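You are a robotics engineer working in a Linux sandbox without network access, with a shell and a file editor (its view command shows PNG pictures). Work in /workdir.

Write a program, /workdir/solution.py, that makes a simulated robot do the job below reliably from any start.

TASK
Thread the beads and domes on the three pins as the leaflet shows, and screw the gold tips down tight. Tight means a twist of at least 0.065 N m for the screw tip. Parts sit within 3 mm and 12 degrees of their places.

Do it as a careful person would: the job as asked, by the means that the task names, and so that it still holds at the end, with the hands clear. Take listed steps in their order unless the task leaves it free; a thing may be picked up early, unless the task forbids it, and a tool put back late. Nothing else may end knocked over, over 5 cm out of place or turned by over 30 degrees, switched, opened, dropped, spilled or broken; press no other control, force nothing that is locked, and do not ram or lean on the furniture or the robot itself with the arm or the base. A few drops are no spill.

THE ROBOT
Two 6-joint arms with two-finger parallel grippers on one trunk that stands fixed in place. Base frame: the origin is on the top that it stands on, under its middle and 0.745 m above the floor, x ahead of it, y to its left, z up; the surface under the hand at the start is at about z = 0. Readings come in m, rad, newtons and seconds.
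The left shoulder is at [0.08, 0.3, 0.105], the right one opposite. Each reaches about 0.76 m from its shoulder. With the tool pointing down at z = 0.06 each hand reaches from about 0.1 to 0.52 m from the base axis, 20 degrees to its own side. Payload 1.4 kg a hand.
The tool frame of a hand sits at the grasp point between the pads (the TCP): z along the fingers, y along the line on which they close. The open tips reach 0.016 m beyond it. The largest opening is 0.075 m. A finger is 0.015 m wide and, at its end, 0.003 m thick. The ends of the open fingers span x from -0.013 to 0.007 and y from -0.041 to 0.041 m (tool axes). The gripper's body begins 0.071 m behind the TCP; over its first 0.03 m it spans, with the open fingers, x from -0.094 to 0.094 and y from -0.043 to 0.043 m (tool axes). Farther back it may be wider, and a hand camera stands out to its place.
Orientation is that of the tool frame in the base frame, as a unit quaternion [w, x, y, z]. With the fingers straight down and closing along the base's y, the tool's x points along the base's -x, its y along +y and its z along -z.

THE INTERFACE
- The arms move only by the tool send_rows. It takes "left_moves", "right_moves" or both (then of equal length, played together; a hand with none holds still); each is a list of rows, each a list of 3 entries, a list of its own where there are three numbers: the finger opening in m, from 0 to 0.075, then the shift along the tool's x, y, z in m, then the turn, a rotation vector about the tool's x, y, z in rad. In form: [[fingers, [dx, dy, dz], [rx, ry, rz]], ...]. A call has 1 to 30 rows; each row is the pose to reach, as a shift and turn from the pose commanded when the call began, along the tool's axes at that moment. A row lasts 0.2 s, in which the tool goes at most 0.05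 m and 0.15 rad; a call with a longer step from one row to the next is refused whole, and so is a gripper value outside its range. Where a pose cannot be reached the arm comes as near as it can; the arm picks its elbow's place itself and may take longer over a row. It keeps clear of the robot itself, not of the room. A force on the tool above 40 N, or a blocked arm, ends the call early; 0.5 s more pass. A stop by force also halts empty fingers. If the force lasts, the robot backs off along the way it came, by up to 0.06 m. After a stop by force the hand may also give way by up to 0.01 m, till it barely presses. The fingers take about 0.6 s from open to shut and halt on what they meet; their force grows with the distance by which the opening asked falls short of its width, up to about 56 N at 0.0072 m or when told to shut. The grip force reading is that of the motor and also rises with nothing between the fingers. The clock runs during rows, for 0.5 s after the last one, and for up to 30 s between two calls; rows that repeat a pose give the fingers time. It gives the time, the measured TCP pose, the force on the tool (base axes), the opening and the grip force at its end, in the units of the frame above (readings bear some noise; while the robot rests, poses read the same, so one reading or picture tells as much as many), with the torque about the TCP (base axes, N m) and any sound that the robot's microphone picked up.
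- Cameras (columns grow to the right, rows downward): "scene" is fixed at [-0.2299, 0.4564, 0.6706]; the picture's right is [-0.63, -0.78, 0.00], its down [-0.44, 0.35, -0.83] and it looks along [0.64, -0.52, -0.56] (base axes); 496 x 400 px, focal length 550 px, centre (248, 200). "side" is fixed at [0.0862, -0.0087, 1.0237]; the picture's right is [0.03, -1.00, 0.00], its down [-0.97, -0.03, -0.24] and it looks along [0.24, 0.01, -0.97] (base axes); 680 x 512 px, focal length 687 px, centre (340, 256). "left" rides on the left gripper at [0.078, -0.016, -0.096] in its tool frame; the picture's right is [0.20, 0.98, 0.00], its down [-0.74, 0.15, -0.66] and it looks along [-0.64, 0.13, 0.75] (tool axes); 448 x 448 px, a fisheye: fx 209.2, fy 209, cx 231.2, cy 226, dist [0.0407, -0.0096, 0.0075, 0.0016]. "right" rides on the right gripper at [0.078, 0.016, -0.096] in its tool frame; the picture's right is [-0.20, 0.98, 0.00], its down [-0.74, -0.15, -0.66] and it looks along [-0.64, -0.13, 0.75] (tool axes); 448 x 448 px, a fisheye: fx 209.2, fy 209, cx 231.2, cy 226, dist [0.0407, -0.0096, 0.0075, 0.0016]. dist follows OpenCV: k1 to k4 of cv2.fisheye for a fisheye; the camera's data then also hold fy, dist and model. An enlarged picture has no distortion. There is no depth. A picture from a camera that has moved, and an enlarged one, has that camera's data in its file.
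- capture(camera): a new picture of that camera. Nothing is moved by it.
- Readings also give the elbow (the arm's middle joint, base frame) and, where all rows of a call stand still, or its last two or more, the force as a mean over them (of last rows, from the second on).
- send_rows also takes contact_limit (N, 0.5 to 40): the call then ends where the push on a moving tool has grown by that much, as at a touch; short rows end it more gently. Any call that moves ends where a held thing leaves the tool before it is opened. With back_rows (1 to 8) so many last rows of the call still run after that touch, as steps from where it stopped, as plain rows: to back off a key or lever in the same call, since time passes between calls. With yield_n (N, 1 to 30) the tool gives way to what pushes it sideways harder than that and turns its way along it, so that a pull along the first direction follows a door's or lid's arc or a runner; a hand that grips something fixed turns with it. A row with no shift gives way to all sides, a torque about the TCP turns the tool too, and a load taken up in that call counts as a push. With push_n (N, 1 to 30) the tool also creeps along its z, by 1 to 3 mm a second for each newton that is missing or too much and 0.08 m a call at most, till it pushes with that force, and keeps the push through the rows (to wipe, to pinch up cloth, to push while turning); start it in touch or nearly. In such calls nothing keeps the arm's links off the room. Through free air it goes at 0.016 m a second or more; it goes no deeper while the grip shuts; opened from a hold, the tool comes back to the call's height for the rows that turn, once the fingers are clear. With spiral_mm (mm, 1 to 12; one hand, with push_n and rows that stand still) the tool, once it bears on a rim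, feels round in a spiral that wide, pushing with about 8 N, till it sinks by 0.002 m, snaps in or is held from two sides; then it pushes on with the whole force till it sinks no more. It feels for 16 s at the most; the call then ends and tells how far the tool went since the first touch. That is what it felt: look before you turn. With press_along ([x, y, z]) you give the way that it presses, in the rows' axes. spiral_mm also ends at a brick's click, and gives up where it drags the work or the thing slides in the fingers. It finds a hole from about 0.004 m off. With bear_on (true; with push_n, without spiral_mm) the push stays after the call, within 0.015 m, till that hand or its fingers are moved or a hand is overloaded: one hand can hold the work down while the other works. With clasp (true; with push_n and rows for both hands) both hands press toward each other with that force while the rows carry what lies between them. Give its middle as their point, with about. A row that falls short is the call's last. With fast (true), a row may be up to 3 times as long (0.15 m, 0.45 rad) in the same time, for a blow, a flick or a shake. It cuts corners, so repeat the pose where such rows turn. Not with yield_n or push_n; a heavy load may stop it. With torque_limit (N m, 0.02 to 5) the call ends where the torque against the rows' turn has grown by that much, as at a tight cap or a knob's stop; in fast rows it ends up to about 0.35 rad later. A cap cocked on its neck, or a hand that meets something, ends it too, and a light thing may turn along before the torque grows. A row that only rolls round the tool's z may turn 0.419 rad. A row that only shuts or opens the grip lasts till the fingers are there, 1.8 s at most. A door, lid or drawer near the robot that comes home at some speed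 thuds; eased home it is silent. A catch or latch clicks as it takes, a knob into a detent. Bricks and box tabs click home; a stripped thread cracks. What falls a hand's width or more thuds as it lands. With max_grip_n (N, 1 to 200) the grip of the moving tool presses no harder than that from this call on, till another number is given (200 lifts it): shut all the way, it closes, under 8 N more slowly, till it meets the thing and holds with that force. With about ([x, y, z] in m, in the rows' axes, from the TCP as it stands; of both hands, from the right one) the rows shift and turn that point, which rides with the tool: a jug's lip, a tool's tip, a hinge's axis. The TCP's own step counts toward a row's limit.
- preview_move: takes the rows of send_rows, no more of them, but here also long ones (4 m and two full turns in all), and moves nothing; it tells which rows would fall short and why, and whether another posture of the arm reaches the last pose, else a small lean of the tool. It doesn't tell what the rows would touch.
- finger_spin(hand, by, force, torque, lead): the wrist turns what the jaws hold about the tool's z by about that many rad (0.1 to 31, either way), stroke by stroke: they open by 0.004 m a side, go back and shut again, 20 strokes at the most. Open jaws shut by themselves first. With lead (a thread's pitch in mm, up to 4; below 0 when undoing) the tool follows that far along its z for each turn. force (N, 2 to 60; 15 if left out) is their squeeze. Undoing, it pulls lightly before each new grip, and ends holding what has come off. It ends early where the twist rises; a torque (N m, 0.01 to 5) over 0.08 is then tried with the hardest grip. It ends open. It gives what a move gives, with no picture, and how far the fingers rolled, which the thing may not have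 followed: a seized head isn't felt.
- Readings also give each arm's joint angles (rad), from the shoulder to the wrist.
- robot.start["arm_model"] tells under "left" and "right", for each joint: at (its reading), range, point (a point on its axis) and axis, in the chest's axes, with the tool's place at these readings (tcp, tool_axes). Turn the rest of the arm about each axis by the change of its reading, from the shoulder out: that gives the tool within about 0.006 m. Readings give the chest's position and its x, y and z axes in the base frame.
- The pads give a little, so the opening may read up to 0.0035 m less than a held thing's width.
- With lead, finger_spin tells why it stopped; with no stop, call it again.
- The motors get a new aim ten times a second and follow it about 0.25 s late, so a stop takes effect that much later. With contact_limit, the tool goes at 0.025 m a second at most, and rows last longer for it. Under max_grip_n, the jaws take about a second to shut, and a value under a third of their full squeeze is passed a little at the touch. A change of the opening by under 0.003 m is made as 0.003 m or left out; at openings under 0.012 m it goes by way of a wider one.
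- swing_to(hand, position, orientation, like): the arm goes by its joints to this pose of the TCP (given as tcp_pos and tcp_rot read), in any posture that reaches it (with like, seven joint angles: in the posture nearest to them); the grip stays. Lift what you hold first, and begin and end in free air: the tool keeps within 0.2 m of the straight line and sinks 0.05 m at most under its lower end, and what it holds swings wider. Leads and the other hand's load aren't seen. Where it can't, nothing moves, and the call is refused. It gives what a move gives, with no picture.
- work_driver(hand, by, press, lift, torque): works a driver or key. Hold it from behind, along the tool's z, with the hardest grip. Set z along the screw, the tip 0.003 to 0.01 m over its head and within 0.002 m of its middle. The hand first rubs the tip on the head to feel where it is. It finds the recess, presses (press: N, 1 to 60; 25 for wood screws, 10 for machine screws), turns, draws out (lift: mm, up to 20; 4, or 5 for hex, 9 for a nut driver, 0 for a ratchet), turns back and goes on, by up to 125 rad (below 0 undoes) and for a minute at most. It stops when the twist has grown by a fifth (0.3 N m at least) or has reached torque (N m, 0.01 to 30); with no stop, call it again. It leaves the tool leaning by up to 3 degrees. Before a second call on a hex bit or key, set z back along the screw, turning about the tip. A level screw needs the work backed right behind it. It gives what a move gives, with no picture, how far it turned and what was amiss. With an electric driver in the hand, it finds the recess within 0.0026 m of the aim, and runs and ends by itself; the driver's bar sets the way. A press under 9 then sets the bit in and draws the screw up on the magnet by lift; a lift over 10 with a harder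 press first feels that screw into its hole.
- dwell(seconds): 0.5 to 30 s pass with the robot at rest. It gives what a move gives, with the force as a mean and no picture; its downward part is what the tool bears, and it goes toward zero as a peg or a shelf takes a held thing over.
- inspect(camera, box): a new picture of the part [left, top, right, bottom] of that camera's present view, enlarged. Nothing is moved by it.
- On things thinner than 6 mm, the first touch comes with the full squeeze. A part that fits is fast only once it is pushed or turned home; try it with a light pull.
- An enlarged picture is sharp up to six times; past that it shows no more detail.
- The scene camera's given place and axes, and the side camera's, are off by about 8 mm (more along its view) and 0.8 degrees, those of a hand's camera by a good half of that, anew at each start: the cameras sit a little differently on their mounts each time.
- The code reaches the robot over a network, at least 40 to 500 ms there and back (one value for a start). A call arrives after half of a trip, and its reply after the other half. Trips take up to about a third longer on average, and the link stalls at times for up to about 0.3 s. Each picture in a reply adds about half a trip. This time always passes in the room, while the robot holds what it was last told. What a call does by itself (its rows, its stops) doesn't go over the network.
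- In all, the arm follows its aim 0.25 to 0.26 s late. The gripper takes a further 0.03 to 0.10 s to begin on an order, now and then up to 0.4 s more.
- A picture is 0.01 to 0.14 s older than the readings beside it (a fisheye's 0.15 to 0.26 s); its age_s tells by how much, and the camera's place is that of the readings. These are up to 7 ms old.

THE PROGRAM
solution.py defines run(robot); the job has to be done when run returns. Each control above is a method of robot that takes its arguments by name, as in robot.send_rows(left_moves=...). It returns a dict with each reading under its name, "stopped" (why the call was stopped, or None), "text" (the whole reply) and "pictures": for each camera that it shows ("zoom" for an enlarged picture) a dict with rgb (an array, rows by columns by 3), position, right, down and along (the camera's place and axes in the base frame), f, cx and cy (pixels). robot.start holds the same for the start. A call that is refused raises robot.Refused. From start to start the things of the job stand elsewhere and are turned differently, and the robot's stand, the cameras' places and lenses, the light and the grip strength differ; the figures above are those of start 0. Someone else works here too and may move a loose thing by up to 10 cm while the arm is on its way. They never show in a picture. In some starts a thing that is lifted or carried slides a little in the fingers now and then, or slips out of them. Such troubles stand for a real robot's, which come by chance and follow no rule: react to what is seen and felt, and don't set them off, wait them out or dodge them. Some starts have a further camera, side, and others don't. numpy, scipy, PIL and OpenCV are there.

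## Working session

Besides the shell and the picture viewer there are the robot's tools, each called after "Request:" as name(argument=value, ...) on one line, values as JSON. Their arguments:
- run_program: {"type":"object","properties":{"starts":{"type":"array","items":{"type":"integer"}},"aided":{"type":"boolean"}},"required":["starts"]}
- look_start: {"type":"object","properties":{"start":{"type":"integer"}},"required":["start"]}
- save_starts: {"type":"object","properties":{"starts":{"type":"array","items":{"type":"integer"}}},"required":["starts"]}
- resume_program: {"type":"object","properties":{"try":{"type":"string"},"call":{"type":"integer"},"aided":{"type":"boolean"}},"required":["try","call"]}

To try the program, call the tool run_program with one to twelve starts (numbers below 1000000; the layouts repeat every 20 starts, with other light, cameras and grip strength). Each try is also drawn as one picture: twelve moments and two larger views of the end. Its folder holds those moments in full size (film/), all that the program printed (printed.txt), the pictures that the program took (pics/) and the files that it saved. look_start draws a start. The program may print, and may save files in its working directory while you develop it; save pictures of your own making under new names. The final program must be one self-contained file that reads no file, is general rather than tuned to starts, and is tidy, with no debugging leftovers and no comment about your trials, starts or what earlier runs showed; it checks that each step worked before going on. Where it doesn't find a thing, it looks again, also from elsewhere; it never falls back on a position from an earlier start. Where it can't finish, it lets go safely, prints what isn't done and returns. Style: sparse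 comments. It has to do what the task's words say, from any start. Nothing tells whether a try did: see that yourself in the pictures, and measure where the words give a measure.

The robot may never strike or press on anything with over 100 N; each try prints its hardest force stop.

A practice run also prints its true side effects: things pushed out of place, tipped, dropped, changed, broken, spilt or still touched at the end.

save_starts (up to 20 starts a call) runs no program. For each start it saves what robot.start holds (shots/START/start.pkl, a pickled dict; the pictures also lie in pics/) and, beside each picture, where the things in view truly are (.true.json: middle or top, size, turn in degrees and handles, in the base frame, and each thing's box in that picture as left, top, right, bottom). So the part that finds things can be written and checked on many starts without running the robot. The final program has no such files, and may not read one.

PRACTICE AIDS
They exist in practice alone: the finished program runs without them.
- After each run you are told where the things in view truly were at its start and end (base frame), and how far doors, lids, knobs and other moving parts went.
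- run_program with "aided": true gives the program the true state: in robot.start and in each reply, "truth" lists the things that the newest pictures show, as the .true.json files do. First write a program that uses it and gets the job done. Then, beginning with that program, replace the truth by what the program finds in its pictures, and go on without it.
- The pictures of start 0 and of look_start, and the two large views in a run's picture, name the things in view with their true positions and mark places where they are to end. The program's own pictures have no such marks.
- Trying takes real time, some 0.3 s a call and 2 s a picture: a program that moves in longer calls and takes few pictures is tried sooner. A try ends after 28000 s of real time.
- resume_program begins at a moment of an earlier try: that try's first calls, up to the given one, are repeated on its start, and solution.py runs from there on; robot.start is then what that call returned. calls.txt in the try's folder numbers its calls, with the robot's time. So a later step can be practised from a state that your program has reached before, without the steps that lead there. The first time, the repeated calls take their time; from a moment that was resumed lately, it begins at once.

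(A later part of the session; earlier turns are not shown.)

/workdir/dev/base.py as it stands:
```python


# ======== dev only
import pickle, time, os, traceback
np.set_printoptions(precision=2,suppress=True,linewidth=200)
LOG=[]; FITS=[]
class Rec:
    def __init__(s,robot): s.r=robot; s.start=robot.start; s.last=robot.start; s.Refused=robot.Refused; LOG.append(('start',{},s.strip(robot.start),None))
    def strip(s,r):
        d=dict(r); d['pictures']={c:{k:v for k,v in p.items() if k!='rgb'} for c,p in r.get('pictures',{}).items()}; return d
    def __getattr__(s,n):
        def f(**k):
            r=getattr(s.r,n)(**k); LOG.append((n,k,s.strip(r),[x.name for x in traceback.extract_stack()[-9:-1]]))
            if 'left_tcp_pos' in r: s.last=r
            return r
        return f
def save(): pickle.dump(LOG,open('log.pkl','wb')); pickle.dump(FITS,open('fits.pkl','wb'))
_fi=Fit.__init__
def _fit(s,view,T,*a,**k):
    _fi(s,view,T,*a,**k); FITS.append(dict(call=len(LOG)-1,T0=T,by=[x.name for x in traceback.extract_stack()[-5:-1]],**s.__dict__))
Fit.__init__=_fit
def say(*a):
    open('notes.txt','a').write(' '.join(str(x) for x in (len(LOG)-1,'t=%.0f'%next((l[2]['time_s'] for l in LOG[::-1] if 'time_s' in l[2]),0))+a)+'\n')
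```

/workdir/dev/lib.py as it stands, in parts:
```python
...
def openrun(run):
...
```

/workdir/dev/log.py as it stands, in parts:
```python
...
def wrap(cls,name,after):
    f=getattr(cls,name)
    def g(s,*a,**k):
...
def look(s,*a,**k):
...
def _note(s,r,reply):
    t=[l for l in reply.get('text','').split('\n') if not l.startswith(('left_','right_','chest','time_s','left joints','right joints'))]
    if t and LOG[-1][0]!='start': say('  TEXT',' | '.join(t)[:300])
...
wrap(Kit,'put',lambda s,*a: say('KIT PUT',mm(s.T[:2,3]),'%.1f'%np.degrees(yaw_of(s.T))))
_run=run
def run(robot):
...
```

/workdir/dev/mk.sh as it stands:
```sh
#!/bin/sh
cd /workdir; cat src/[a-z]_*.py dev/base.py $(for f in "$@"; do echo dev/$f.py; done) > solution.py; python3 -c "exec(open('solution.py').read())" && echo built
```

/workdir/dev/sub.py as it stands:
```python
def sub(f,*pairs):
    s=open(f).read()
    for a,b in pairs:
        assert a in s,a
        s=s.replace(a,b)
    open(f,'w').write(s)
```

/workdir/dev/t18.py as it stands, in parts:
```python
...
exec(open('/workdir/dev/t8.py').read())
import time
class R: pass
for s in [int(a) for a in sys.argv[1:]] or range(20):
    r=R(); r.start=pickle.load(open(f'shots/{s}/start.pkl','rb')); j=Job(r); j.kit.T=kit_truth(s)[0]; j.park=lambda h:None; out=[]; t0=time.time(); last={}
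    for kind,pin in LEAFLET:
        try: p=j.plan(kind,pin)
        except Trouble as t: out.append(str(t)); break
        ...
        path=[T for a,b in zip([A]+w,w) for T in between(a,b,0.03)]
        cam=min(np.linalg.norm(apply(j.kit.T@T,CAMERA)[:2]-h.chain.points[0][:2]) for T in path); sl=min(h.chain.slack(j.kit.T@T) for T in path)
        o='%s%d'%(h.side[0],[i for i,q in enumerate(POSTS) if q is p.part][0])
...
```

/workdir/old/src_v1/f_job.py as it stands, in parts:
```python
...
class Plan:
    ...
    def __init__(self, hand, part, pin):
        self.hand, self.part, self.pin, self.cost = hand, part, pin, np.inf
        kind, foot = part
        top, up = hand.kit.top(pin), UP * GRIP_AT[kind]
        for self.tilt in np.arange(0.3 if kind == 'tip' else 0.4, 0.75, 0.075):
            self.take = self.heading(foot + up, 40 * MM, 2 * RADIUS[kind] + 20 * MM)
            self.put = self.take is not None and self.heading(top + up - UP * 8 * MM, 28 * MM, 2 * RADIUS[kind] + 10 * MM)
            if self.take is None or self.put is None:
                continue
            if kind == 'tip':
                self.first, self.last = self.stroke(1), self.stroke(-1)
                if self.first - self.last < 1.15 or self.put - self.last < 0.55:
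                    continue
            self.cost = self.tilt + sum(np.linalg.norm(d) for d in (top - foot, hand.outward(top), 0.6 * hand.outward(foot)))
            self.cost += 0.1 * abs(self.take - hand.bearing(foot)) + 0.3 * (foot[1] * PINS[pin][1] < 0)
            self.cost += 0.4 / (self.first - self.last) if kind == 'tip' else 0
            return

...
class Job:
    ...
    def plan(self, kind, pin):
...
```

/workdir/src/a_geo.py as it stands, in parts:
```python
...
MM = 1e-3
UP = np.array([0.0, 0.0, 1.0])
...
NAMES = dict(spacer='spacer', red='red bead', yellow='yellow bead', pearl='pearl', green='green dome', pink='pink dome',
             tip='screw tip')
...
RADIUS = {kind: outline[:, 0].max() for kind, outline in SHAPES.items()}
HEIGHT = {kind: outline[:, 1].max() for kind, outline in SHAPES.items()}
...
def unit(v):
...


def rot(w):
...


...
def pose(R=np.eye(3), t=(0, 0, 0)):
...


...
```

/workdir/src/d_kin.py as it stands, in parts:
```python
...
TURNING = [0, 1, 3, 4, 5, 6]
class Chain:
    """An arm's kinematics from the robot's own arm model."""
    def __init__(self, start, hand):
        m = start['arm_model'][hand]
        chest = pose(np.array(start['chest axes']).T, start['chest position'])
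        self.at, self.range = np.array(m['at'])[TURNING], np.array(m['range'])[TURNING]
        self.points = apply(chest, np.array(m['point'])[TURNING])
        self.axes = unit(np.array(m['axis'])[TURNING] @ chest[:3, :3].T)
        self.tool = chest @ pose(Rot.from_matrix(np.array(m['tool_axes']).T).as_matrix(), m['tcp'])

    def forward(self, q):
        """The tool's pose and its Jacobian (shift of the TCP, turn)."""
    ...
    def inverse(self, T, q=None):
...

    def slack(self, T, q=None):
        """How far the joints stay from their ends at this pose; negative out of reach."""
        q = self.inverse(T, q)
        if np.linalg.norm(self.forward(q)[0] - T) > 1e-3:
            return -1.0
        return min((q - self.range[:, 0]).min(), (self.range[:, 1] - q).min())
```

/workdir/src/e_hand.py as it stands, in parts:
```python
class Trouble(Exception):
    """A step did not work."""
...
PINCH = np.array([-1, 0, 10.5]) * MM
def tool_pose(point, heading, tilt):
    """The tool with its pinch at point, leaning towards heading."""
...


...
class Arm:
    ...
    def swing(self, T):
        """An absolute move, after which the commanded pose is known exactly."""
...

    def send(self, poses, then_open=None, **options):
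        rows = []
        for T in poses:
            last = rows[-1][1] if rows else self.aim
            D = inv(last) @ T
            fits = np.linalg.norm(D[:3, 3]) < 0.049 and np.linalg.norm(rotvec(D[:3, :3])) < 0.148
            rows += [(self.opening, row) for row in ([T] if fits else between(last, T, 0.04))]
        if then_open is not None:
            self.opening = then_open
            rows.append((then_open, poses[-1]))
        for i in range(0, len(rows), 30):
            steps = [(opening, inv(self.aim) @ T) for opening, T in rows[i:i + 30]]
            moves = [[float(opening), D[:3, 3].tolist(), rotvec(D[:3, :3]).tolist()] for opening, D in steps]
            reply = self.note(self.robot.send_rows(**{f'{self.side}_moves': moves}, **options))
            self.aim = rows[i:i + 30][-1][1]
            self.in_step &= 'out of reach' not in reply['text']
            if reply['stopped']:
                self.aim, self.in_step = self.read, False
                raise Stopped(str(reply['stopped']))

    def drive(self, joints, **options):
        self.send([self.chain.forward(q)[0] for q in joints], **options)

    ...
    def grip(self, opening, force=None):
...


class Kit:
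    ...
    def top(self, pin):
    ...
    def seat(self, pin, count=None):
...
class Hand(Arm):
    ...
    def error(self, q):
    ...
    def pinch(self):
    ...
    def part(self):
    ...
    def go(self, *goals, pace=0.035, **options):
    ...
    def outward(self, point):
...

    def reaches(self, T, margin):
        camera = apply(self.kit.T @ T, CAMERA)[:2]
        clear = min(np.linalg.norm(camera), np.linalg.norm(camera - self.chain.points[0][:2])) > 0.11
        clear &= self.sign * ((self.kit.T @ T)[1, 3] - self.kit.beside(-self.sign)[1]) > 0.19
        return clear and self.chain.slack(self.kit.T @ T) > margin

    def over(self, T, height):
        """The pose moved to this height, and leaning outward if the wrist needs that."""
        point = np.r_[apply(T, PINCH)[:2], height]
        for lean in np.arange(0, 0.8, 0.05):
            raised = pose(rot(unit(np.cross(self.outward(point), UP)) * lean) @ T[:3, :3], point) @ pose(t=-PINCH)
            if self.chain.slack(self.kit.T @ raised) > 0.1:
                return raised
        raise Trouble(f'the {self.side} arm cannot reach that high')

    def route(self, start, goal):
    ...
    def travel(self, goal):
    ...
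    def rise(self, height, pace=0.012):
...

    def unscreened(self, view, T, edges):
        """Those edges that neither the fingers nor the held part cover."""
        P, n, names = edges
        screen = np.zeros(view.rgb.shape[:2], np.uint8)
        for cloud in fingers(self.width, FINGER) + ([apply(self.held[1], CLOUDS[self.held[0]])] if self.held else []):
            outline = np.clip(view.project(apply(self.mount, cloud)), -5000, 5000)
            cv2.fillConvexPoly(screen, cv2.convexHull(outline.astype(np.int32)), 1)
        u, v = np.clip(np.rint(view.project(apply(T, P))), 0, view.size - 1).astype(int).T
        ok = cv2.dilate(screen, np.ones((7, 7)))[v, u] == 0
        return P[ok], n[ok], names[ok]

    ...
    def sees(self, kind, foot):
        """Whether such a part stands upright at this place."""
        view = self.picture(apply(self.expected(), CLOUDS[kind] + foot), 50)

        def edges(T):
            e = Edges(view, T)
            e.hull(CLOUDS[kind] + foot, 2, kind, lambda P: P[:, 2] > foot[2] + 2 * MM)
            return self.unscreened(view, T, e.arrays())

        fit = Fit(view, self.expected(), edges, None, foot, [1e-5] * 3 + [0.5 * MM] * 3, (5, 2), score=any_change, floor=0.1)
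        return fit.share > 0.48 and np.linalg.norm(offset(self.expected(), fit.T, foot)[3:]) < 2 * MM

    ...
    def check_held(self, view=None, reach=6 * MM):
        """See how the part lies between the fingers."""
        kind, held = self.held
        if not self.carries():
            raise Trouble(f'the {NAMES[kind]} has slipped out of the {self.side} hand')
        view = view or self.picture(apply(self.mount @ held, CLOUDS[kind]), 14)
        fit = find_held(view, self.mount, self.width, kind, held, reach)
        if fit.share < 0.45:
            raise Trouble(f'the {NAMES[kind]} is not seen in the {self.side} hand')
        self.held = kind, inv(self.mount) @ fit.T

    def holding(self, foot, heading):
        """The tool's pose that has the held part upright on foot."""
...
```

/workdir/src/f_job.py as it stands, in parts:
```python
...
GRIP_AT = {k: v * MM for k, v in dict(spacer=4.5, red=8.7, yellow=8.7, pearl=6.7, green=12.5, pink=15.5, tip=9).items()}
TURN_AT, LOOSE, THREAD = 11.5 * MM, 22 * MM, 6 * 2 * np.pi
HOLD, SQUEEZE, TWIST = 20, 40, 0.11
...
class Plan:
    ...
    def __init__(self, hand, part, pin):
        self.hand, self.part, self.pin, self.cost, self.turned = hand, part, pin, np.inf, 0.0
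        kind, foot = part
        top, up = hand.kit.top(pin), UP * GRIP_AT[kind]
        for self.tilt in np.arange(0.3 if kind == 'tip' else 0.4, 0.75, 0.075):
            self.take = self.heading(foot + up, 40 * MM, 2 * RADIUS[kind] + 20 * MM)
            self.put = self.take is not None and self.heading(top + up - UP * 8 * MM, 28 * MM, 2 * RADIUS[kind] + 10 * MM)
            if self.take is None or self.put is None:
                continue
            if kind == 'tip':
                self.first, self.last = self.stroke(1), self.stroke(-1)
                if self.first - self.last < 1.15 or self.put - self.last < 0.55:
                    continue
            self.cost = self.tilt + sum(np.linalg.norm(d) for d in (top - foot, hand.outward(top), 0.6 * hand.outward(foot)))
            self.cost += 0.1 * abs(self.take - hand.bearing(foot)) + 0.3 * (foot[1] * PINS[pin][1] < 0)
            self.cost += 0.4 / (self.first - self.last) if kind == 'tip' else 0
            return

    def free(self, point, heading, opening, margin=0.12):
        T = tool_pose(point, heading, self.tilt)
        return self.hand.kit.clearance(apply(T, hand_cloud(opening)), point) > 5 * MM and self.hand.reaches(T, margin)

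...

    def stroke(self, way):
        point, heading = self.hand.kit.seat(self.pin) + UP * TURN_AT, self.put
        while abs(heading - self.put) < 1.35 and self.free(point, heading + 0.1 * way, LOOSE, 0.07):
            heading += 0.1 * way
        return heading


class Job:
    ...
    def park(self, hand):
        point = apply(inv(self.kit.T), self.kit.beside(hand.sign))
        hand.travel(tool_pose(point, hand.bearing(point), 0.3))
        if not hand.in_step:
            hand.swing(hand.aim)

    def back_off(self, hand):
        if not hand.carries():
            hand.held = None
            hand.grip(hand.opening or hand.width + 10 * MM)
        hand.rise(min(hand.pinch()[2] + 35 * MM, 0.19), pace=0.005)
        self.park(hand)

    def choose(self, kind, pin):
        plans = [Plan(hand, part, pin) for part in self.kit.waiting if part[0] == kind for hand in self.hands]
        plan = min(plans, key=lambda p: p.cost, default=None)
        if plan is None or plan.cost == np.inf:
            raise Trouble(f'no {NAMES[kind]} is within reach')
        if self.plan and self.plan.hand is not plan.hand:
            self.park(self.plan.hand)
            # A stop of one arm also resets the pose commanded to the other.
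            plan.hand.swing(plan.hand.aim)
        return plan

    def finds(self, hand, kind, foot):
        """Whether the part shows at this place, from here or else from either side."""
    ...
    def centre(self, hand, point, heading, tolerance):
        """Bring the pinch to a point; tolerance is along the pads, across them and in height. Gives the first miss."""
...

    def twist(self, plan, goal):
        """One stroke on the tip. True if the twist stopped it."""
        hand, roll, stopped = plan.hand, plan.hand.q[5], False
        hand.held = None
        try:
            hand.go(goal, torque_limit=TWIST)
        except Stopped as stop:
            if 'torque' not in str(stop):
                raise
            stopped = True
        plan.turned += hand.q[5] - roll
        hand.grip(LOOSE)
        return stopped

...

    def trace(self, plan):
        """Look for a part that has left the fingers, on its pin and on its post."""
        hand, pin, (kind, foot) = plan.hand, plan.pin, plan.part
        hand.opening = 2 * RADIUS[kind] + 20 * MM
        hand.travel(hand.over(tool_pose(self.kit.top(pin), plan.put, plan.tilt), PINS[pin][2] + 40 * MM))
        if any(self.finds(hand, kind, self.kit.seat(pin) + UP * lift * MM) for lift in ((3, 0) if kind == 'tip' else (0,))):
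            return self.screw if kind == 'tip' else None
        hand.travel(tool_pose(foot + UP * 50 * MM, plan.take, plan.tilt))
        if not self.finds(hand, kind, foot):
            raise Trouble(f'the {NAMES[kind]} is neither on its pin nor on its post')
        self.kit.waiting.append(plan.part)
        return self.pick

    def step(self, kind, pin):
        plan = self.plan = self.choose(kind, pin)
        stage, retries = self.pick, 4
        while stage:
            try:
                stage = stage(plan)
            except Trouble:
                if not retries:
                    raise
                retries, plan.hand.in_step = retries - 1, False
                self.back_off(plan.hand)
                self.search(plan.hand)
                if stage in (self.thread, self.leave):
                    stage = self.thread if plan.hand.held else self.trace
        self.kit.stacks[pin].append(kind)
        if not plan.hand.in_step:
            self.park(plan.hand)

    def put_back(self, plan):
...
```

```bash
cd /workdir; cp -r src old/src_v2; cat > /tmp/p1.py <<'E'
exec(open('/workdir/dev/sub.py').read())
sub('src/d_kin.py',
("""        self.at, self.range = np.array(m['at'])[TURNING], np.array(m['range'])[TURNING]
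""","""        self.at = np.array(m['at'])[TURNING]
        self.low, self.high = (np.array(m['range'])[TURNING] + [0.015, -0.015]).T
"""),
("""
    def slack(self, T, q=None):
        \"\"\"How far the joints stay from their ends at this pose; negative out of reach.\"\"\"
        q = self.inverse(T, q)
        if np.linalg.norm(self.forward(q)[0] - T) > 1e-3:
            return -1.0
        return min((q - self.range[:, 0]).min(), (self.range[:, 1] - q).min())
""",""))
sub('src/e_hand.py',
("""    def send(self, poses, then_open=None, **options):""",
"""    def settle(self):
        \"\"\"A stop leaves the commanded pose unknown: command the present one.\"\"\"
        if not self.in_step:
            with suppress(self.robot.Refused):
                self.swing(self.chain.forward(self.q + self.sag)[0])

    def send(self, poses, then_open=None, **options):"""),
("""self.send([self.chain.forward(q)[0] for q in joints], **options)""",
 """self.send([self.chain.forward(q)[0] for q in np.clip(joints, self.chain.low, self.chain.high)], **options)"""),
("""    def reaches(self, T, margin):""",
"""    def slack(self, T):
        \"\"\"How far the joints stay from their ends at this pose; negative out of reach.\"\"\"
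        q = self.chain.inverse(self.kit.T @ T)
        if np.linalg.norm(self.chain.forward(q)[0] - self.kit.T @ T) > 1e-3:
            return -1.0
        q = q - self.error(q)
        return np.minimum(q - self.chain.low, self.chain.high - q).min()

    def reaches(self, T, margin):"""),
("return clear and self.chain.slack(self.kit.T @ T) > margin","return clear and self.slack(T) > margin"),
("""        for lean in np.arange(0, 0.8, 0.05):
            raised = pose(rot(unit(np.cross(self.outward(point), UP)) * lean) @ T[:3, :3], point) @ pose(t=-PINCH)
            if self.chain.slack(self.kit.T @ raised) > 0.1:
                return raised
        raise Trouble(f'the {self.side} arm cannot reach that high')
""","""        axis = unit(np.cross(self.outward(point), UP))
        raised = {lean: pose(rot(axis * lean) @ T[:3, :3], point) @ pose(t=-PINCH) for lean in np.arange(0, 0.8, 0.05)}
        return raised[max(raised, key=lambda lean: min(self.slack(raised[lean]), 0.06) - 0.1 * lean)]
"""),
("""    def unscreened(self, view, T, edges):""",
"""    def release(self, opening):
        self.grip(opening)
        self.held = None
        self.settle()

    def unscreened(self, view, T, edges):"""),
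("score=any_change, floor=0.1)\n        return fit.share > 0.48","score=any_change, floor=0.045)\n        return fit.share > 0.47"),
("        if fit.share < 0.45:\n            raise Trouble(f'the {NAMES[kind]} is not seen","        if not fit.count or fit.hit[fit.names == kind].mean() < 0.45:\n            raise Trouble(f'the {NAMES[kind]} is not seen"))
s=open('src/f_job.py').read()
a=s.index("    def twist(self, plan, goal):"); b=s.index("    def trace(self, plan):")
s=s[:a]+'''    def twist(self, plan, goal, **limit):
        """One stroke on the tip. True if its twist stopped the hand."""
        hand, roll, stopped = plan.hand, plan.hand.q[5], False
        hand.held = None
        try:
            hand.go(goal, **limit)
        except Stopped as stop:
            if 'torque' not in str(stop):
                raise
            stopped = True
        plan.turned += abs(hand.q[5] - roll)
        hand.release(LOOSE)
        return stopped

    def stroke(self, plan, first, last, **limit):
        hand, point = plan.hand, self.kit.seat(plan.pin) + UP * TURN_AT
        hand.go(tool_pose(point + plan.lead, first, plan.tilt))
        plan.lead = np.clip(plan.lead - 0.4 * self.centre(hand, point, first, (2.5, 2.2, 2.5)), -4 * MM, 4 * MM)
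        hand.grip(0, SQUEEZE)
        if hand.width < 10 * MM:
            raise Trouble(f'the fingers did not close on the tip on the {plan.pin} pin')
        aside = rot(UP * (last - first)) @ (hand.pinch() - point)
        return self.twist(plan, tool_pose(point + aside - UP * MM, last, plan.tilt), **limit)

    def screw(self, plan):
        hand, pin, stops = plan.hand, plan.pin, 0
        if hand.held:
            foot = np.r_[self.kit.top(pin)[:2], hand.part()[2, 3] - 2 * MM]
            self.twist(plan, hand.holding(foot, plan.last), torque_limit=TWIST)
        else:
            hand.opening, around = LOOSE, tool_pose(self.kit.seat(pin) + UP * TURN_AT, plan.put, plan.tilt)
            hand.travel(hand.over(around, self.kit.seat(pin)[2] + 45 * MM))
            hand.look()
            hand.go(around, pace=0.01)
        hand.look()
        while stops < (1 if plan.turned > THREAD else 3) and plan.turned < 2 * THREAD:
            # The stop is missed where the pads close on a tight tip's corners, so vary the grip near the end.
            first = plan.first - 0.1 * (max(plan.turned - THREAD, 0) % 3)
            stops = stops + 1 if self.stroke(plan, first, plan.last, torque_limit=TWIST) else 0
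        # A stop draws the tip back a little: end with a short stroke in which only the pads' friction limits the twist.
        self.stroke(plan, plan.first, plan.first - SNUG)
        if not stops:
            print(f'The tip on the {pin} pin has had twice its turns, but it was not felt to get tight.')
        return self.leave

    def leave(self, plan):
        hand, pin, kind = plan.hand, plan.pin, plan.part[0]
        hand.release(2 * RADIUS[kind] + 12 * MM)
        hand.rise(max(self.kit.top(pin)[2], self.kit.seat(pin)[2] + HEIGHT[kind]) + 25 * MM)
        if not self.finds(hand, kind, self.kit.seat(pin)):
            raise Trouble(f'the {NAMES[kind]} does not sit in its place on the {pin} pin')
        return None

'''+s[b:]
open('src/f_job.py','w').write(s)
sub('src/f_job.py',
("TURN_AT, LOOSE, THREAD = 11.5 * MM, 22 * MM, 6 * 2 * np.pi","TURN_AT, LOOSE, THREAD, SNUG = 11.5 * MM, 22 * MM, 6 * 2 * np.pi, 0.9"),
("""        self.hand, self.part, self.pin, self.cost, self.turned = hand, part, pin, np.inf, 0.0
""","""        self.hand, self.part, self.pin, self.cost = hand, part, pin, np.inf
        self.turned, self.lead = 0.0, np.zeros(3)
"""),
("self.stroke(1), self.stroke(-1)","self.farthest(1), self.farthest(-1)"),
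("    def stroke(self, way):","    def farthest(self, way):"),
("opening, margin=0.12):","opening, margin=0.09):"),
("LOOSE, 0.07)","LOOSE, 0.06)"),
("""        if not hand.in_step:
            hand.swing(hand.aim)

    def back_off""","""        hand.settle()

    def back_off"""),
("""            hand.held = None
            hand.grip(hand.opening or hand.width + 10 * MM)
""","""            hand.release(hand.opening or hand.width + 10 * MM)
"""),
("""            plan.hand.swing(plan.hand.aim)
        return plan""","""            plan.hand.in_step = False
        plan.hand.settle()
        return plan"""),
("""                retries, plan.hand.in_step = retries - 1, False
""","""                retries -= 1
"""),
("""        if not plan.hand.in_step:
            self.park(plan.hand)
""",""))
sub('dev/log.py',("('left_','right_','chest',","('left_','right_','chest','head',"),
("_run=run","""wrap(Arm,'swing',lambda s,r,T: say('  swing',s.side,'dt %.1f'%(LOG[-1][2]['time_s']-next(l[2]['time_s'] for l in LOG[-2::-1] if 'time_s' in l[2]))))
wrap(Arm,'settle',lambda s,r: s.in_step or say('  SETTLE REFUSED'))
_run=run"""))
E
python3 /tmp/p1.py; cat dev/t8.py; sed -i 's/j.plan(kind,pin)/j.choose(kind,pin)/; s/h.chain.slack(j.kit.T@T)/h.slack(T)/; s/j.park=lambda h:None;/j.park=lambda h:None; Arm.settle=lambda s:None; Hand.error=lambda s,q:ERR;/; s/^import time/import time; ERR=np.array(eval(os.environ.get("ERR","[0]*6")),float)/' dev/t18.py; python3 dev/t18.py | cut -c1-330
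```

```text
exec(open('/workdir/dev/lib.py').read())
def kit_truth(s):
    th={}
    for c in('scene','side'):
        f=f'shots/{s}/pics/000_{c}.true.json'
        if os.path.exists(f):
            for t in json.load(open(f))['things']: th[tuple(t['centre'])]=t
    P=[t for t in th.values() if t['name'] in('spacer bead','silk bead','pearl bead','small dome','large dome','screw tip')]
    c=np.mean([t['centre'] for t in P],0); R=rot(UP*np.radians(P[0]['yaw']+90)); o=c+R@[-0.0133,0.0183,0]; o[2]=0
    return pose(R,o),len(P)
def mint(C,p,m):
    b=C.points[0]; az=np.arctan2(*(p-b)[1::-1]); ok=[t for t in range(-10,50,2) if C.slack(pose(rot(UP*az)@rot([0,np.pi-np.radians(t),0]),p))>m]
    return (ok[0],ok[-1]) if ok else None
if __name__=='__main__':
  for s in range(20):
    K,n=kit_truth(s); st=pickle.load(open(f'shots/{s}/start.pkl','rb')); C={h:Chain(st,h) for h in('left','right')}
    out=[]
    for h,sg in(('left',1),('right',-1)):
        r=[np.linalg.norm(apply(K,p)[:2]-C[h].points[0][:2]) for k,p in POSTS if p[1]*sg>0]
        out.append('%s parts %.2f-%.2f'%(h[0],min(r),max(r)))
        for name,top in PINS.items():
            p=apply(K,top); out.append('%s %.2f %s/%s'%(name[0],np.linalg.norm(p[:2]-C[h].points[0][:2]),(mint(C[h],p+[0,0,0.015],0.0)or[0])[0],(mint(C[h],p+[0,0,0.045],0.1)or[99])[0]))
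    print(s,n,K[:2,3],' | '.join(out))
0 [ 0.36 -0.02] 3s l0 | r3 | r6 | l4 | l9 | r10 | r14 [1.4 -1.4] | r12 [1.4 -1.4] ^39 | l1 | r7 | r8 | l5 | l2 | l11 | r13 [1.1 -1.1]
1 [0.34 0.  ] 3s l0 | r3 | r6 | l4 | l9 | r10 | r14 [1.4 -1.4] | r12 [1.3 -1.3] ^39 SL0.07 | l1 | r7 | r8 | l5 | l2 h0.25 | l11 | r13 [1.1 -1.1]
2 [ 0.34 -0.06] 2s l0 | r3 | r6 | l4 | l9 | r10 | r14 [1.4 -1.4] | r12 [1.4 -1.4] ^39 | l1 | r7 | r8 | l5 | l2 | l11 | r13 [1.3 -1.3]
3 [ 0.31 -0.02] 3s l0 | r3 | r6 | l4 | l9 | r10 | r12 [1.4 -1.4] | r14 h-0.75 [1.4 -1.4] ^39 | l1 | r7 | r8 | l5 | l2 | l11 | r13 [1.3 -1.3]
4 [ 0.29 -0.04] 3s l0 | r3 h-0.50 | r6 | l4 | l9 | r10 | r12 [1.4 -1.4] | r14 h-0.75 [1.4 -1.4] ^39 | l1 | r7 | r8 h-0.50 | l5 | l2 | l11 | r13 [1.4 -1.4]
5 [0.28 0.04] 3s l0 h0.25 | r3 | r6 | l4 | l9 | r10 | r14 h-0.50 [1.4 -1.4] | r12 [1.3 -1.3] ^39 | l1 h0.50 | r7 | r8 | l5 | l2 h0.75 | l11 | r13 [1.1 -1.1]
6 [0.27 0.02] 3s l0 h0.25 | r3 | r6 | l4 | l9 | r10 | r14 h-0.50 [1.4 -1.4] | r12 [1.4 -1.4] ^39 | l1 h0.75 | r7 | r8 | l5 | l2 h0.75 | l11 | r13 [1.2 -1.2]
7 [ 0.23 -0.03] 3s l0 | r3 h-0.75 | r6 h-0.25 | l4 | l9 | r10 | r12 [1.4 -1.4] | r13 [1.4 -1.4] ^39 | l1 h0.50 | r7 h-0.50 | r8 h-0.75 | l5 | l2 h0.75 | l11 | r14 h-1.00 [1.4 -1.4] SL0.06
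8 [ 0.24 -0.05] 3s l0 | r3 h-0.75 | r6 h-0.25 | l4 | l9 | r10 | r12 [1.4 -1.4] | r14 h-1.00 [1.4 -1.4] ^39 SL0.07 | r1 | r7 h-0.50 | r8 h-0.75 | l5 | l2 h0.75 | l11 | r13 [1.4 -1.4]
9 [ 0.26 -0.02] 3s l0 | r3 h-0.50 | r6 | l4 | l9 | r10 | r12 [1.4 -1.4] | r14 h-0.75 [1.4 -1.4] ^39 | l1 h0.50 | r7 | r8 h-0.50 | l5 | l2 h0.75 | l11 | r13 [1.4 -1.4]
10 [0.34 0.14] 6s l0 h0.50 | l3 p0.25 | l6 h0.50 p0.25 | l4 | l9 | l10 h0.75 p0.25 | l14 [1.4 -1.4] | l12 [1.4 -1.4] ^39 | l1 h0.50 | l7 h0.25 | l8 | l5 | l2 h0.50 | l11 | l13 t0.38 [1.4 -1.4]
11 [ 0.26 -0.02] 3s l0 | r3 h-0.50 | r6 | l4 | l9 | r10 | r12 [1.4 -1.4] | r14 h-0.75 [1.4 -1.4] ^39 | l1 h0.50 | r7 | r8 h-0.50 | l5 | l2 h0.75 | l11 | r13 [1.4 -1.4]
12 [ 0.26 -0.01] 3s l0 | r3 h-0.25 | r6 | l4 | l9 | r10 | r12 [1.4 -1.4] | r14 h-0.75 [1.4 -1.4] ^39 | l1 h0.50 | r7 h-0.25 | r8 h-0.50 | l5 | l2 h0.75 | l11 | r13 [1.4 -1.4]
13 [ 0.26 -0.04] 3s l0 | r3 h-0.50 | r6 | l4 | l9 | r10 | r12 [1.4 -1.4] | r14 h-0.75 [1.4 -1.4] ^39 | l1 h0.25 | r7 h-0.25 | r8 h-0.50 | l5 | l2 h0.75 | l11 | r13 [1.4 -1.4]
14 [ 0.27 -0.03] 3s l0 | r3 h-0.50 | r6 | l4 | l9 | r10 | r12 [1.4 -1.4] | r14 h-0.75 [1.4 -1.4] ^39 | l1 h0.50 | r7 | r8 | l5 | l2 h0.75 | l11 | r13 [1.4 -1.4]
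15 [ 0.29 -0.03] 3s l0 | r3 | r6 | l4 | l9 | r10 | r12 [1.4 -1.4] | r14 h-0.75 [1.4 -1.4] ^39 | l1 | r7 | r8 | l5 | l2 h0.50 | l11 | r13 [1.4 -1.4]
16 [ 0.3  -0.01] 3s l0 | r3 | r6 | l4 | l9 | r10 | r14 h-0.25 [1.4 -1.4] | r12 [1.4 -1.4] ^39 | l1 h0.25 | r7 | r8 | l5 | l2 h0.50 | l11 | r13 [1.3 -1.3]
17 [0.34 0.13] 6s l0 h0.50 | l3 p0.25 | l6 h0.50 p0.25 | l4 | l9 | l10 h0.75 p0.25 | l14 [1.4 -1.4] | l12 [1.4 -1.4] ^39 | l1 h0.50 | l7 h0.25 | l8 | l5 | l2 h0.50 | l11 | l13 t0.45 [1.4 -1.4]
18 [ 0.32 -0.06] 3s l0 | r3 | r6 | l4 | l9 | r10 | r14 h-0.50 [1.4 -1.4] | r12 [1.4 -1.4] ^39 | l1 | r7 | r8 | l5 | l2 | l11 | r13 [1.4 -1.4]
19 [0.34 0.02] 3s l0 | r3 | r6 | l4 | l9 | r10 | r14 [1.4 -1.4] | r12 [1.2 -1.2] ^39 | l1 | r7 | r8 | l5 | l2 h0.50 | l11 | r13 [1.0 -1.0]
```

```bash
cd /workdir; cat > dev/t37.py <<'E'
exec(open('/workdir/dev/lib.py').read())
for run in sorted(glob.glob('runs/%s_start*'%sys.argv[1])):
    L,F,PM=openrun(run); E={'left':[],'right':[]}; C={h:Chain(L[0][2],h) for h in E}
    for f in F[::3]:
        if 'tool' in f:
            r=next(l[2] for l in L[f['call']::-1] if 'left_tcp_pos' in l[2]); h=f['side']; q=np.array(r[h+'_joint angles'])[TURNING]
            E[h].append(C[h].inverse(f['K']@f['tool'],q)-q)
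    print(run[-3:],*[(np.median(e,0)*1e3).astype(int) for e in E.values() if e])
E
python3 dev/t37.py 020; (ERR="[0,0,0,-0.1,0,0.05]" python3 dev/t18.py 0 1 5 7 8 10 17 19 | cut -c1-250 > /tmp/e1 &  ERR="[0,0,0,0.1,0,-0.05]" python3 dev/t18.py 0 1 5 7 8 10 17 19 | cut -c1-250 > /tmp/e2; wait; cat /tmp/e1 /tmp/e2)
```

```text
132 [ 20 -30  28 -37  33  -5] [ 6  2 -5 -8 15 62]
133 [-35  -3  12   5 -47  17] [ 44 -20   8 -73  33  23]
134 [-49  78 -79 106 -29  29] [-36  -1  -2  33  36 -82]
135 [  4  10 -12  10  42   2] [-54  49 -59  68 -29  17]
136 [-3  3 -8 13  1 24] [  4   3  -8   9  18 -19]
137 [ 7 -9  4 -8 21 -6]
138 [-10  21 -22  27  -5   1] [-25  48 -40  55 -14 -72]
139 [-16  28 -30  39 -26 -49] [ 19 -53  66 -66  22  46]
140 [ 12  45 -51  54  40 -23] [-18   7  -9  43  -5  -1]
141 [-10  64 -67  80   7  -8] [-68  30 -39 101 -36 -47]
144 [-19  11 -12  21 -16  16] [-29  12  -7  23 -24 -37]
151 [ 17 -75  71 -77  47 144] [ 31  12 -28 -47   6  24]
0 [ 0.36 -0.02] 3s l0 | r3 | r6 | l4 | l9 | r10 | r14 [1.4 -1.4] | r12 [1.1 -1.1] ^39 | l1 | r7 | r8 | l5 | l2 | l11 | r13 [0.8 -0.8]
1 [0.34 0.  ] 3s l0 | r3 | r6 | l4 | l9 | r10 | r14 [1.4 -1.4] | r12 [1.1 -1.1] ^39 | l1 | r7 | r8 | l5 | l2 h0.25 | l11 | r13 t0.38 [1.0 -1.0]
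5 [0.28 0.04] 3s l0 h0.25 | r3 | r6 | l4 | l9 | r10 | r14 h-0.50 [1.4 -1.4] | r12 [1.1 -1.1] ^39 | l1 h0.50 | r7 | r8 | l5 | l2 h0.75 | l11 | r13 [0.9 -0.9]
7 [ 0.23 -0.03] 3s l0 | r3 h-0.75 | r6 h-0.25 | l4 | l9 | r10 | r12 [1.4 -1.4] | r13 [1.4 -1.4] ^39 | l1 h0.50 | r7 h-0.50 | r8 h-0.75 SL0.06 | l5 | l2 h0.75 SL0.07 | l11 | r14 h-1.00 [1.2 -1.2] SL0.06
8 [ 0.24 -0.05] 3s l0 | r3 h-0.75 | r6 h-0.25 | l4 | l9 | r10 | r12 [1.4 -1.4] | r14 h-1.00 [1.4 -1.4] ^39 SL0.07 | r1 | r7 h-0.50 | r8 h-0.75 | l5 | l2 h0.75 | l11 | r13 [1.2 -1.2]
10 [0.34 0.14] 7s l0 h0.50 | l3 p0.25 | l6 h0.50 p0.25 | l4 | l9 | l10 h0.75 p0.25 | l14 [1.4 -1.4] | l12 [1.4 -1.4] ^39 | l1 h0.50 | l7 h0.25 | l8 SL0.07 | l5 | l2 h0.50 | l11 | l13 t0.38 [1.2 -1.2]
17 [0.34 0.13] 7s l0 h0.50 | l3 p0.25 | l6 h0.50 p0.25 | l4 | l9 | l10 h0.75 p0.25 | l14 [1.4 -1.4] | l12 [1.4 -1.4] ^39 | l1 h0.50 | l7 h0.25 | l8 | l5 | l2 h0.50 | l11 | l13 t0.45 [1.2 -1.2]
19 [0.34 0.02] 3s l0 | r3 | r6 | l4 | l9 | r10 | r14 [1.4 -1.4] | r12 [0.9 -0.9] ^39 | l1 | r7 | r8 | l5 | l2 h0.50 | l11 | r13 t0.38 [0.9 -0.9]
0 [ 0.36 -0.02] 3s l0 | r3 | r6 | l4 | l9 | r10 | r14 [1.4 -1.4] | r12 [1.4 -1.4] ^39 | l1 | r7 | r8 | l5 | l2 | l11 | r13 [1.4 -1.4]
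1 [0.34 0.  ] 3s l0 | r3 | r6 | l4 | l9 | r10 | r14 [1.4 -1.4] | r12 [1.4 -1.4] ^39 | l1 | r7 | r8 | l5 | l2 h0.25 | l11 | r13 [1.3 -1.3]
5 [0.28 0.04] 3s l0 h0.25 | r3 | r6 | l4 | l9 | r10 | r14 h-0.50 [1.4 -1.4] | r12 [1.4 -1.4] ^39 | l1 h0.50 | r7 | r8 | l5 | l2 h0.75 | l11 | r13 [1.4 -1.4]
7 [ 0.23 -0.03] 3s l0 | r3 h-0.75 | r6 h-0.25 | l4 | l9 | r10 | r12 [1.4 -1.4] | r13 [1.4 -1.4] ^39 | l1 h0.50 | r7 h-0.50 | r8 h-0.75 | l5 | l2 h0.75 | l11 | r14 h-1.00 [1.4 -1.4] SL0.06
8 [ 0.24 -0.05] 3s l0 | r3 h-0.75 | r6 h-0.25 | l4 | l9 | r10 | r12 [1.4 -1.4] | r14 h-1.00 [1.4 -1.4] ^39 | r1 | r7 h-0.50 | r8 h-0.75 | l5 | l2 h0.75 | l11 | r13 [1.4 -1.4]
10 [0.34 0.14] 6s l0 h0.50 | l3 p0.25 | l6 h0.50 p0.25 | l4 | l9 | l10 h0.75 p0.25 | l14 [1.4 -1.4] | l12 [1.4 -1.4] ^39 | l1 h0.50 | l7 h0.25 | l8 | l5 | l2 h0.50 | l11 | l13 t0.38 [1.4 -1.4]
17 [0.34 0.13] 6s l0 h0.50 | l3 p0.25 | l6 h0.50 p0.25 | l4 | l9 | l10 h0.75 p0.25 | l14 [1.4 -1.4] | l12 [1.4 -1.4] ^39 | l1 h0.50 | l7 h0.25 | l8 | l5 | l2 h0.50 | l11 | l13 t0.45 [1.4 -1.4]
19 [0.34 0.02] 3s l0 | r3 | r6 | l4 | l9 | r10 | r14 [1.4 -1.4] | r12 [1.4 -1.4] ^39 SL0.08 | l1 | r7 | r8 | l5 | l2 h0.50 | l11 | r13 [1.2 -1.2]
```

```bash
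cd /workdir; dev/mk.sh log all
```

```text
built
```

Request:
run_program(starts=[137,139,130,120], aided=true)

```text
start 137: the program ran to its end; ended at 1190 s after 625 calls; force stops 0; side effects: none; picture: runs/021_start137/film.png
truly, at the start (base frame, m): spacer bead middle [0.278, 0.234, 0.023], turned -85.0 degrees; silk bead middle [0.338, 0.24, 0.028], turned -85.0 degrees; small dome middle [0.407, 0.257, 0.027], turned -85.0 degrees; spacer bead middle [0.274, 0.279, 0.023], turned -85.0 degrees; silk bead middle [0.334, 0.285, 0.028], turned -85.0 degrees; small dome middle [0.43, 0.008, 0.027], turned -85.0 degrees; spacer bead middle [0.27, 0.324, 0.023], turned -85.0 degrees; silk bead middle [0.364, -0.034, 0.028], turned -85.0 degrees; pearl bead middle [0.368, -0.078, 0.026], turned -85.0 degrees; silk bead middle [0.36, 0.011, 0.028], turned -85.0 degrees; spacer bead middle [0.3, 0.005, 0.023], turned -85.0 degrees; large dome middle [0.4, 0.321, 0.028], turned -85.0 degrees; screw tip middle [0.436, -0.052, 0.03], turned -85.0 degrees; screw tip middle [0.44, -0.097, 0.03], turned -85.0 degrees; screw tip middle [0.309, -0.084, 0.03], turned -85.0 degrees; lumba bar middle [0.339, 0.125, 0.076], turned -85.0 degrees
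truly, at the end (base frame, m): spacer bead middle [0.335, 0.17, 0.05], turned -105.0 degrees; silk bead middle [0.335, 0.17, 0.063], turned -101.0 degrees; small dome middle [0.335, 0.17, 0.079], turned -104.0 degrees; spacer bead middle [0.338, 0.125, 0.05], turned -115.0 degrees; silk bead middle [0.338, 0.125, 0.093], turned -106.0 degrees; small dome middle [0.343, 0.08, 0.079], turned -95.0 degrees; spacer bead middle [0.338, 0.125, 0.105], turned -154.0 degrees; silk bead middle [0.339, 0.125, 0.063], turned -74.0 degrees; pearl bead middle [0.339, 0.125, 0.078], turned -75.0 degrees; silk bead middle [0.343, 0.08, 0.063], turned -84.0 degrees; spacer bead middle [0.343, 0.08, 0.05], turned -51.0 degrees; large dome middle [0.338, 0.125, 0.119], turned -93.0 degrees; screw tip middle [0.335, 0.17, 0.098], turned -91.0 degrees; screw tip middle [0.339, 0.125, 0.139], turned -115.0 degrees; screw tip middle [0.343, 0.08, 0.098], turned -96.0 degrees; orange t-shirt middle [0.32, 0.564, 0.032], its own corners (two of the hem, then the upper outer ends) [[0.242, 0.552, 0.001], [0.313, 0.567, 0.001], [0.378, 0.471, 0.001], [0.258, 0.636, 0.001]], the middle of its top edge [0.406, 0.55, 0.005], 20% lying open

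start 139: the program ran to its end; ended at 1347 s after 740 calls; force stops 0; side effects: none; picture: runs/021_start139/film.png
truly, at the start (base frame, m): spacer bead middle [0.277, 0.134, 0.023], turned -84.0 degrees; silk bead middle [0.337, 0.14, 0.028], turned -84.0 degrees; small dome middle [0.406, 0.157, 0.027], turned -84.0 degrees; spacer bead middle [0.273, 0.178, 0.023], turned -84.0 degrees; silk bead middle [0.332, 0.184, 0.028], turned -84.0 degrees; small dome middle [0.43, -0.092, 0.027], turned -84.0 degrees; spacer bead middle [0.268, 0.223, 0.023], turned -84.0 degrees; silk bead middle [0.364, -0.134, 0.028], turned -84.0 degrees; pearl bead middle [0.369, -0.179, 0.026], turned -84.0 degrees; silk bead middle [0.36, -0.089, 0.028], turned -84.0 degrees; spacer bead middle [0.3, -0.095, 0.023], turned -84.0 degrees; large dome middle [0.399, 0.221, 0.028], turned -84.0 degrees; screw tip middle [0.436, -0.152, 0.03], turned -84.0 degrees; screw tip middle [0.441, -0.197, 0.03], turned -84.0 degrees; screw tip middle [0.309, -0.185, 0.03], turned -84.0 degrees; orange t-shirt middle [0.318, 0.464, 0.032], its own corners (two of the hem, then the upper outer ends) [[0.239, 0.451, 0.001], [0.311, 0.467, 0.001], [0.376, 0.37, 0.001], [0.256, 0.535, 0.001]], the middle of its top edge [0.403, 0.449, 0.005], 20% lying open
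truly, at the end (base frame, m): spacer bead middle [0.334, 0.069, 0.05], turned 91.0 degrees; silk bead middle [0.334, 0.069, 0.063], turned 161.0 degrees; small dome middle [0.334, 0.069, 0.079], turned -175.0 degrees; spacer bead middle [0.339, 0.024, 0.05], turned -97.0 degrees; silk bead middle [0.339, 0.024, 0.093], turned -87.0 degrees; small dome middle [0.343, -0.021, 0.079], turned 16.0 degrees; spacer bead middle [0.339, 0.024, 0.105], turned -109.0 degrees; silk bead middle [0.339, 0.024, 0.063], turned -61.0 degrees; pearl bead middle [0.338, 0.024, 0.078], turned -48.0 degrees; silk bead middle [0.343, -0.021, 0.063], turned -56.0 degrees; spacer bead middle [0.343, -0.021, 0.05], turned -67.0 degrees; large dome middle [0.339, 0.024, 0.119], turned -7.0 degrees; screw tip middle [0.334, 0.069, 0.098], turned -79.0 degrees; screw tip middle [0.339, 0.024, 0.139], turned -107.0 degrees; screw tip middle [0.343, -0.021, 0.098], turned -89.0 degrees; orange t-shirt middle [0.318, 0.464, 0.032], its own corners (two of the hem, then the upper outer ends) [[0.239, 0.451, 0.001], [0.311, 0.467, 0.001], [0.376, 0.37, 0.001], [0.256, 0.535, 0.001]], the middle of its top edge [0.403, 0.449, 0.005], 20% lying open

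start 130: the program ran to its end; ended at 1206 s after 635 calls; force stops 0; side effects: none; picture: runs/021_start130/film.png
truly, at the start (base frame, m): spacer bead middle [0.275, 0.247, 0.023], turned -84.0 degrees; silk bead middle [0.334, 0.253, 0.028], turned -84.0 degrees; small dome middle [0.403, 0.27, 0.027], turned -84.0 degrees; spacer bead middle [0.27, 0.292, 0.023], turned -84.0 degrees; silk bead middle [0.33, 0.298, 0.028], turned -84.0 degrees; small dome middle [0.428, 0.021, 0.027], turned -84.0 degrees; spacer bead middle [0.266, 0.337, 0.023], turned -84.0 degrees; silk bead middle [0.362, -0.021, 0.028], turned -84.0 degrees; pearl bead middle [0.366, -0.065, 0.026], turned -84.0 degrees; silk bead middle [0.357, 0.024, 0.028], turned -84.0 degrees; spacer bead middle [0.297, 0.018, 0.023], turned -84.0 degrees; large dome middle [0.397, 0.335, 0.028], turned -84.0 degrees; screw tip middle [0.434, -0.038, 0.03], turned -84.0 degrees; screw tip middle [0.438, -0.083, 0.03], turned -84.0 degrees; screw tip middle [0.306, -0.071, 0.03], turned -84.0 degrees; lumba bar middle [0.336, 0.138, 0.076], turned -84.0 degrees
truly, at the end (base frame, m): spacer bead middle [0.331, 0.182, 0.05], turned -121.0 degrees; silk bead middle [0.331, 0.182, 0.063], turned -97.0 degrees; small dome middle [0.331, 0.182, 0.079], turned -103.0 degrees; spacer bead middle [0.336, 0.137, 0.05], turned -107.0 degrees; silk bead middle [0.336, 0.137, 0.093], turned -115.0 degrees; small dome middle [0.34, 0.092, 0.079], turned -51.0 degrees; spacer bead middle [0.336, 0.137, 0.105], turned -161.0 degrees; silk bead middle [0.336, 0.137, 0.063], turned -69.0 degrees; pearl bead middle [0.336, 0.137, 0.078], turned -80.0 degrees; silk bead middle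 [0.34, 0.092, 0.063], turned -81.0 degrees; spacer bead middle [0.34, 0.092, 0.05], turned -31.0 degrees; large dome middle [0.336, 0.137, 0.119], turned -124.0 degrees; screw tip middle [0.332, 0.182, 0.098], turned -84.0 degrees; screw tip middle [0.336, 0.137, 0.139], turned -109.0 degrees; screw tip middle [0.34, 0.092, 0.098], turned -89.0 degrees; orange t-shirt middle [0.315, 0.577, 0.032], its own corners (two of the hem, then the upper outer ends) [[0.237, 0.565, 0.001], [0.308, 0.58, 0.001], [0.374, 0.484, 0.001], [0.253, 0.648, 0.001]], the middle of its top edge [0.401, 0.563, 0.005], 20% lying open

start 120: the program ran to its end; ended at 1283 s after 697 calls; force stops 0; side effects: none; picture: runs/021_start120/film.png
truly, at the start (base frame, m): spacer bead middle [0.298, 0.088, 0.023], turned -86.0 degrees; silk bead middle [0.357, 0.092, 0.028], turned -86.0 degrees; small dome middle [0.427, 0.107, 0.027], turned -86.0 degrees; spacer bead middle [0.294, 0.133, 0.023], turned -86.0 degrees; silk bead middle [0.354, 0.137, 0.028], turned -86.0 degrees; small dome middle [0.444, -0.142, 0.027], turned -86.0 degrees; spacer bead middle [0.291, 0.178, 0.023], turned -86.0 degrees; silk bead middle [0.377, -0.182, 0.028], turned -86.0 degrees; pearl bead middle [0.38, -0.227, 0.026], turned -86.0 degrees; silk bead middle [0.374, -0.137, 0.028], turned -86.0 degrees; spacer bead middle [0.314, -0.142, 0.023], turned -86.0 degrees; large dome middle [0.422, 0.172, 0.028], turned -86.0 degrees; screw tip middle [0.449, -0.202, 0.03], turned -86.0 degrees; screw tip middle [0.452, -0.247, 0.03], turned -86.0 degrees; screw tip middle [0.32, -0.231, 0.03], turned -86.0 degrees; orange t-shirt middle [0.347, 0.417, 0.032], its own corners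 (two of the hem, then the upper outer ends) [[0.269, 0.407, 0.001], [0.34, 0.42, 0.001], [0.403, 0.322, 0.001], [0.287, 0.489, 0.001]], the middle of its top edge [0.433, 0.4, 0.005], 20% lying open
truly, at the end (base frame, m): spacer bead middle [0.353, 0.022, 0.05], turned -17.0 degrees; silk bead middle [0.353, 0.022, 0.063], turned 4.0 degrees; small dome middle [0.352, 0.022, 0.079], turned 115.0 degrees; spacer bead middle [0.356, -0.023, 0.05], turned -98.0 degrees; silk bead middle [0.356, -0.023, 0.093], turned -97.0 degrees; small dome middle [0.359, -0.068, 0.079], turned 26.0 degrees; spacer bead middle [0.356, -0.023, 0.105], turned -99.0 degrees; silk bead middle [0.356, -0.023, 0.063], turned -61.0 degrees; pearl bead middle [0.356, -0.023, 0.078], turned -79.0 degrees; silk bead middle [0.359, -0.068, 0.063], turned -31.0 degrees; spacer bead middle [0.359, -0.068, 0.05], turned -46.0 degrees; large dome middle [0.356, -0.023, 0.119], turned 137.0 degrees; screw tip middle [0.353, 0.022, 0.098], turned -75.0 degrees; screw tip middle [0.356, -0.023, 0.139], turned -102.0 degrees; screw tip middle [0.359, -0.068, 0.098], turned -91.0 degrees; orange t-shirt middle [0.347, 0.417, 0.032], its own corners (two of the hem, then the upper outer ends) [[0.269, 0.407, 0.001], [0.34, 0.42, 0.001], [0.403, 0.322, 0.001], [0.287, 0.489, 0.001]], the middle of its top edge [0.433, 0.4, 0.005], 20% lying open
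```

```bash
cd /workdir; python3 dev/t27.py 021; python3 dev/t30.py 021; grep -h -E "TROUBLE|False|out of reach|REFUSED|jump" runs/021_start*/notes.txt | cut -c1-170 | head -30; grep -h swing runs/021_start*/notes.txt | awk '{print $NF}' | sort | uniq -c; cat runs/021_start*/printed.txt
```

```text
start120 14  38.7(+0.25 tq 0.27 F34)
start120 14  39.0(+0.64 tq 0.22 F34)
start120 16  39.7(+1.97 tq 0.20 F31)
start130 14  -38.7(+-0.27 tq 0.19 F32)
start130 14  -38.9(+-0.36 tq 0.20 F32)
start130 14  -40.2(+-0.65 tq 0.21 F32)
start137 14  -38.7(+-0.26 tq 0.29 F40)
start137 14  -38.9(+-0.29 tq 0.25 F40)
start137 14  -41.1(+-0.49 tq 0.20 F39)
start139 14  38.4(+0.23 tq 0.27 F38)
start139 19  37.7(+0.87 tq 0.20 F37)
start139 21  38.8(+1.51 tq 0.26 F38)
120 free 0.06 38.5/37.79(0.12) 38.7/37.94(-0.21S)
120 free 0.07 38.4/37.66(0.12) 39.0/38.05(-0.15S)
120 free 0.08 37.7/37.26(0.07) 39.7/38.59(-0.13S)
130 free 0.06 38.4/37.75(0.12) 38.7/37.94(-0.13S)
130 free 0.05 38.5/37.59(0.10) 38.9/37.80(-0.14S)
130 free 0.03 39.6/37.73(0.10) 40.2/38.22(-0.17S)
137 free 0.08 38.4/37.75(0.13) 38.7/37.94(-0.22S)
137 free 0.06 38.6/37.63(0.16) 38.9/37.80(-0.18S)
137 free 0.07 37.6/34.98(0.11) 40.6/37.75(0.09) 41.1/38.19(-0.13S)
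139 free 0.06 38.2/37.73(0.11) 38.4/37.93(-0.21S)
139 free 0.07 37.7/37.75(-0.13S)
139 free 0.07 37.3/36.88(0.07) 38.8/38.38(-0.19S)
36 t=51   ! look jump [-2.4 -4.6 -5.5] 0.76/326
      6 0.7
     18 0.8
      1 0.9
      1 1.0
      2 1.1
      1 1.2
      1 1.3
      3 1.6
      1 1.8
```

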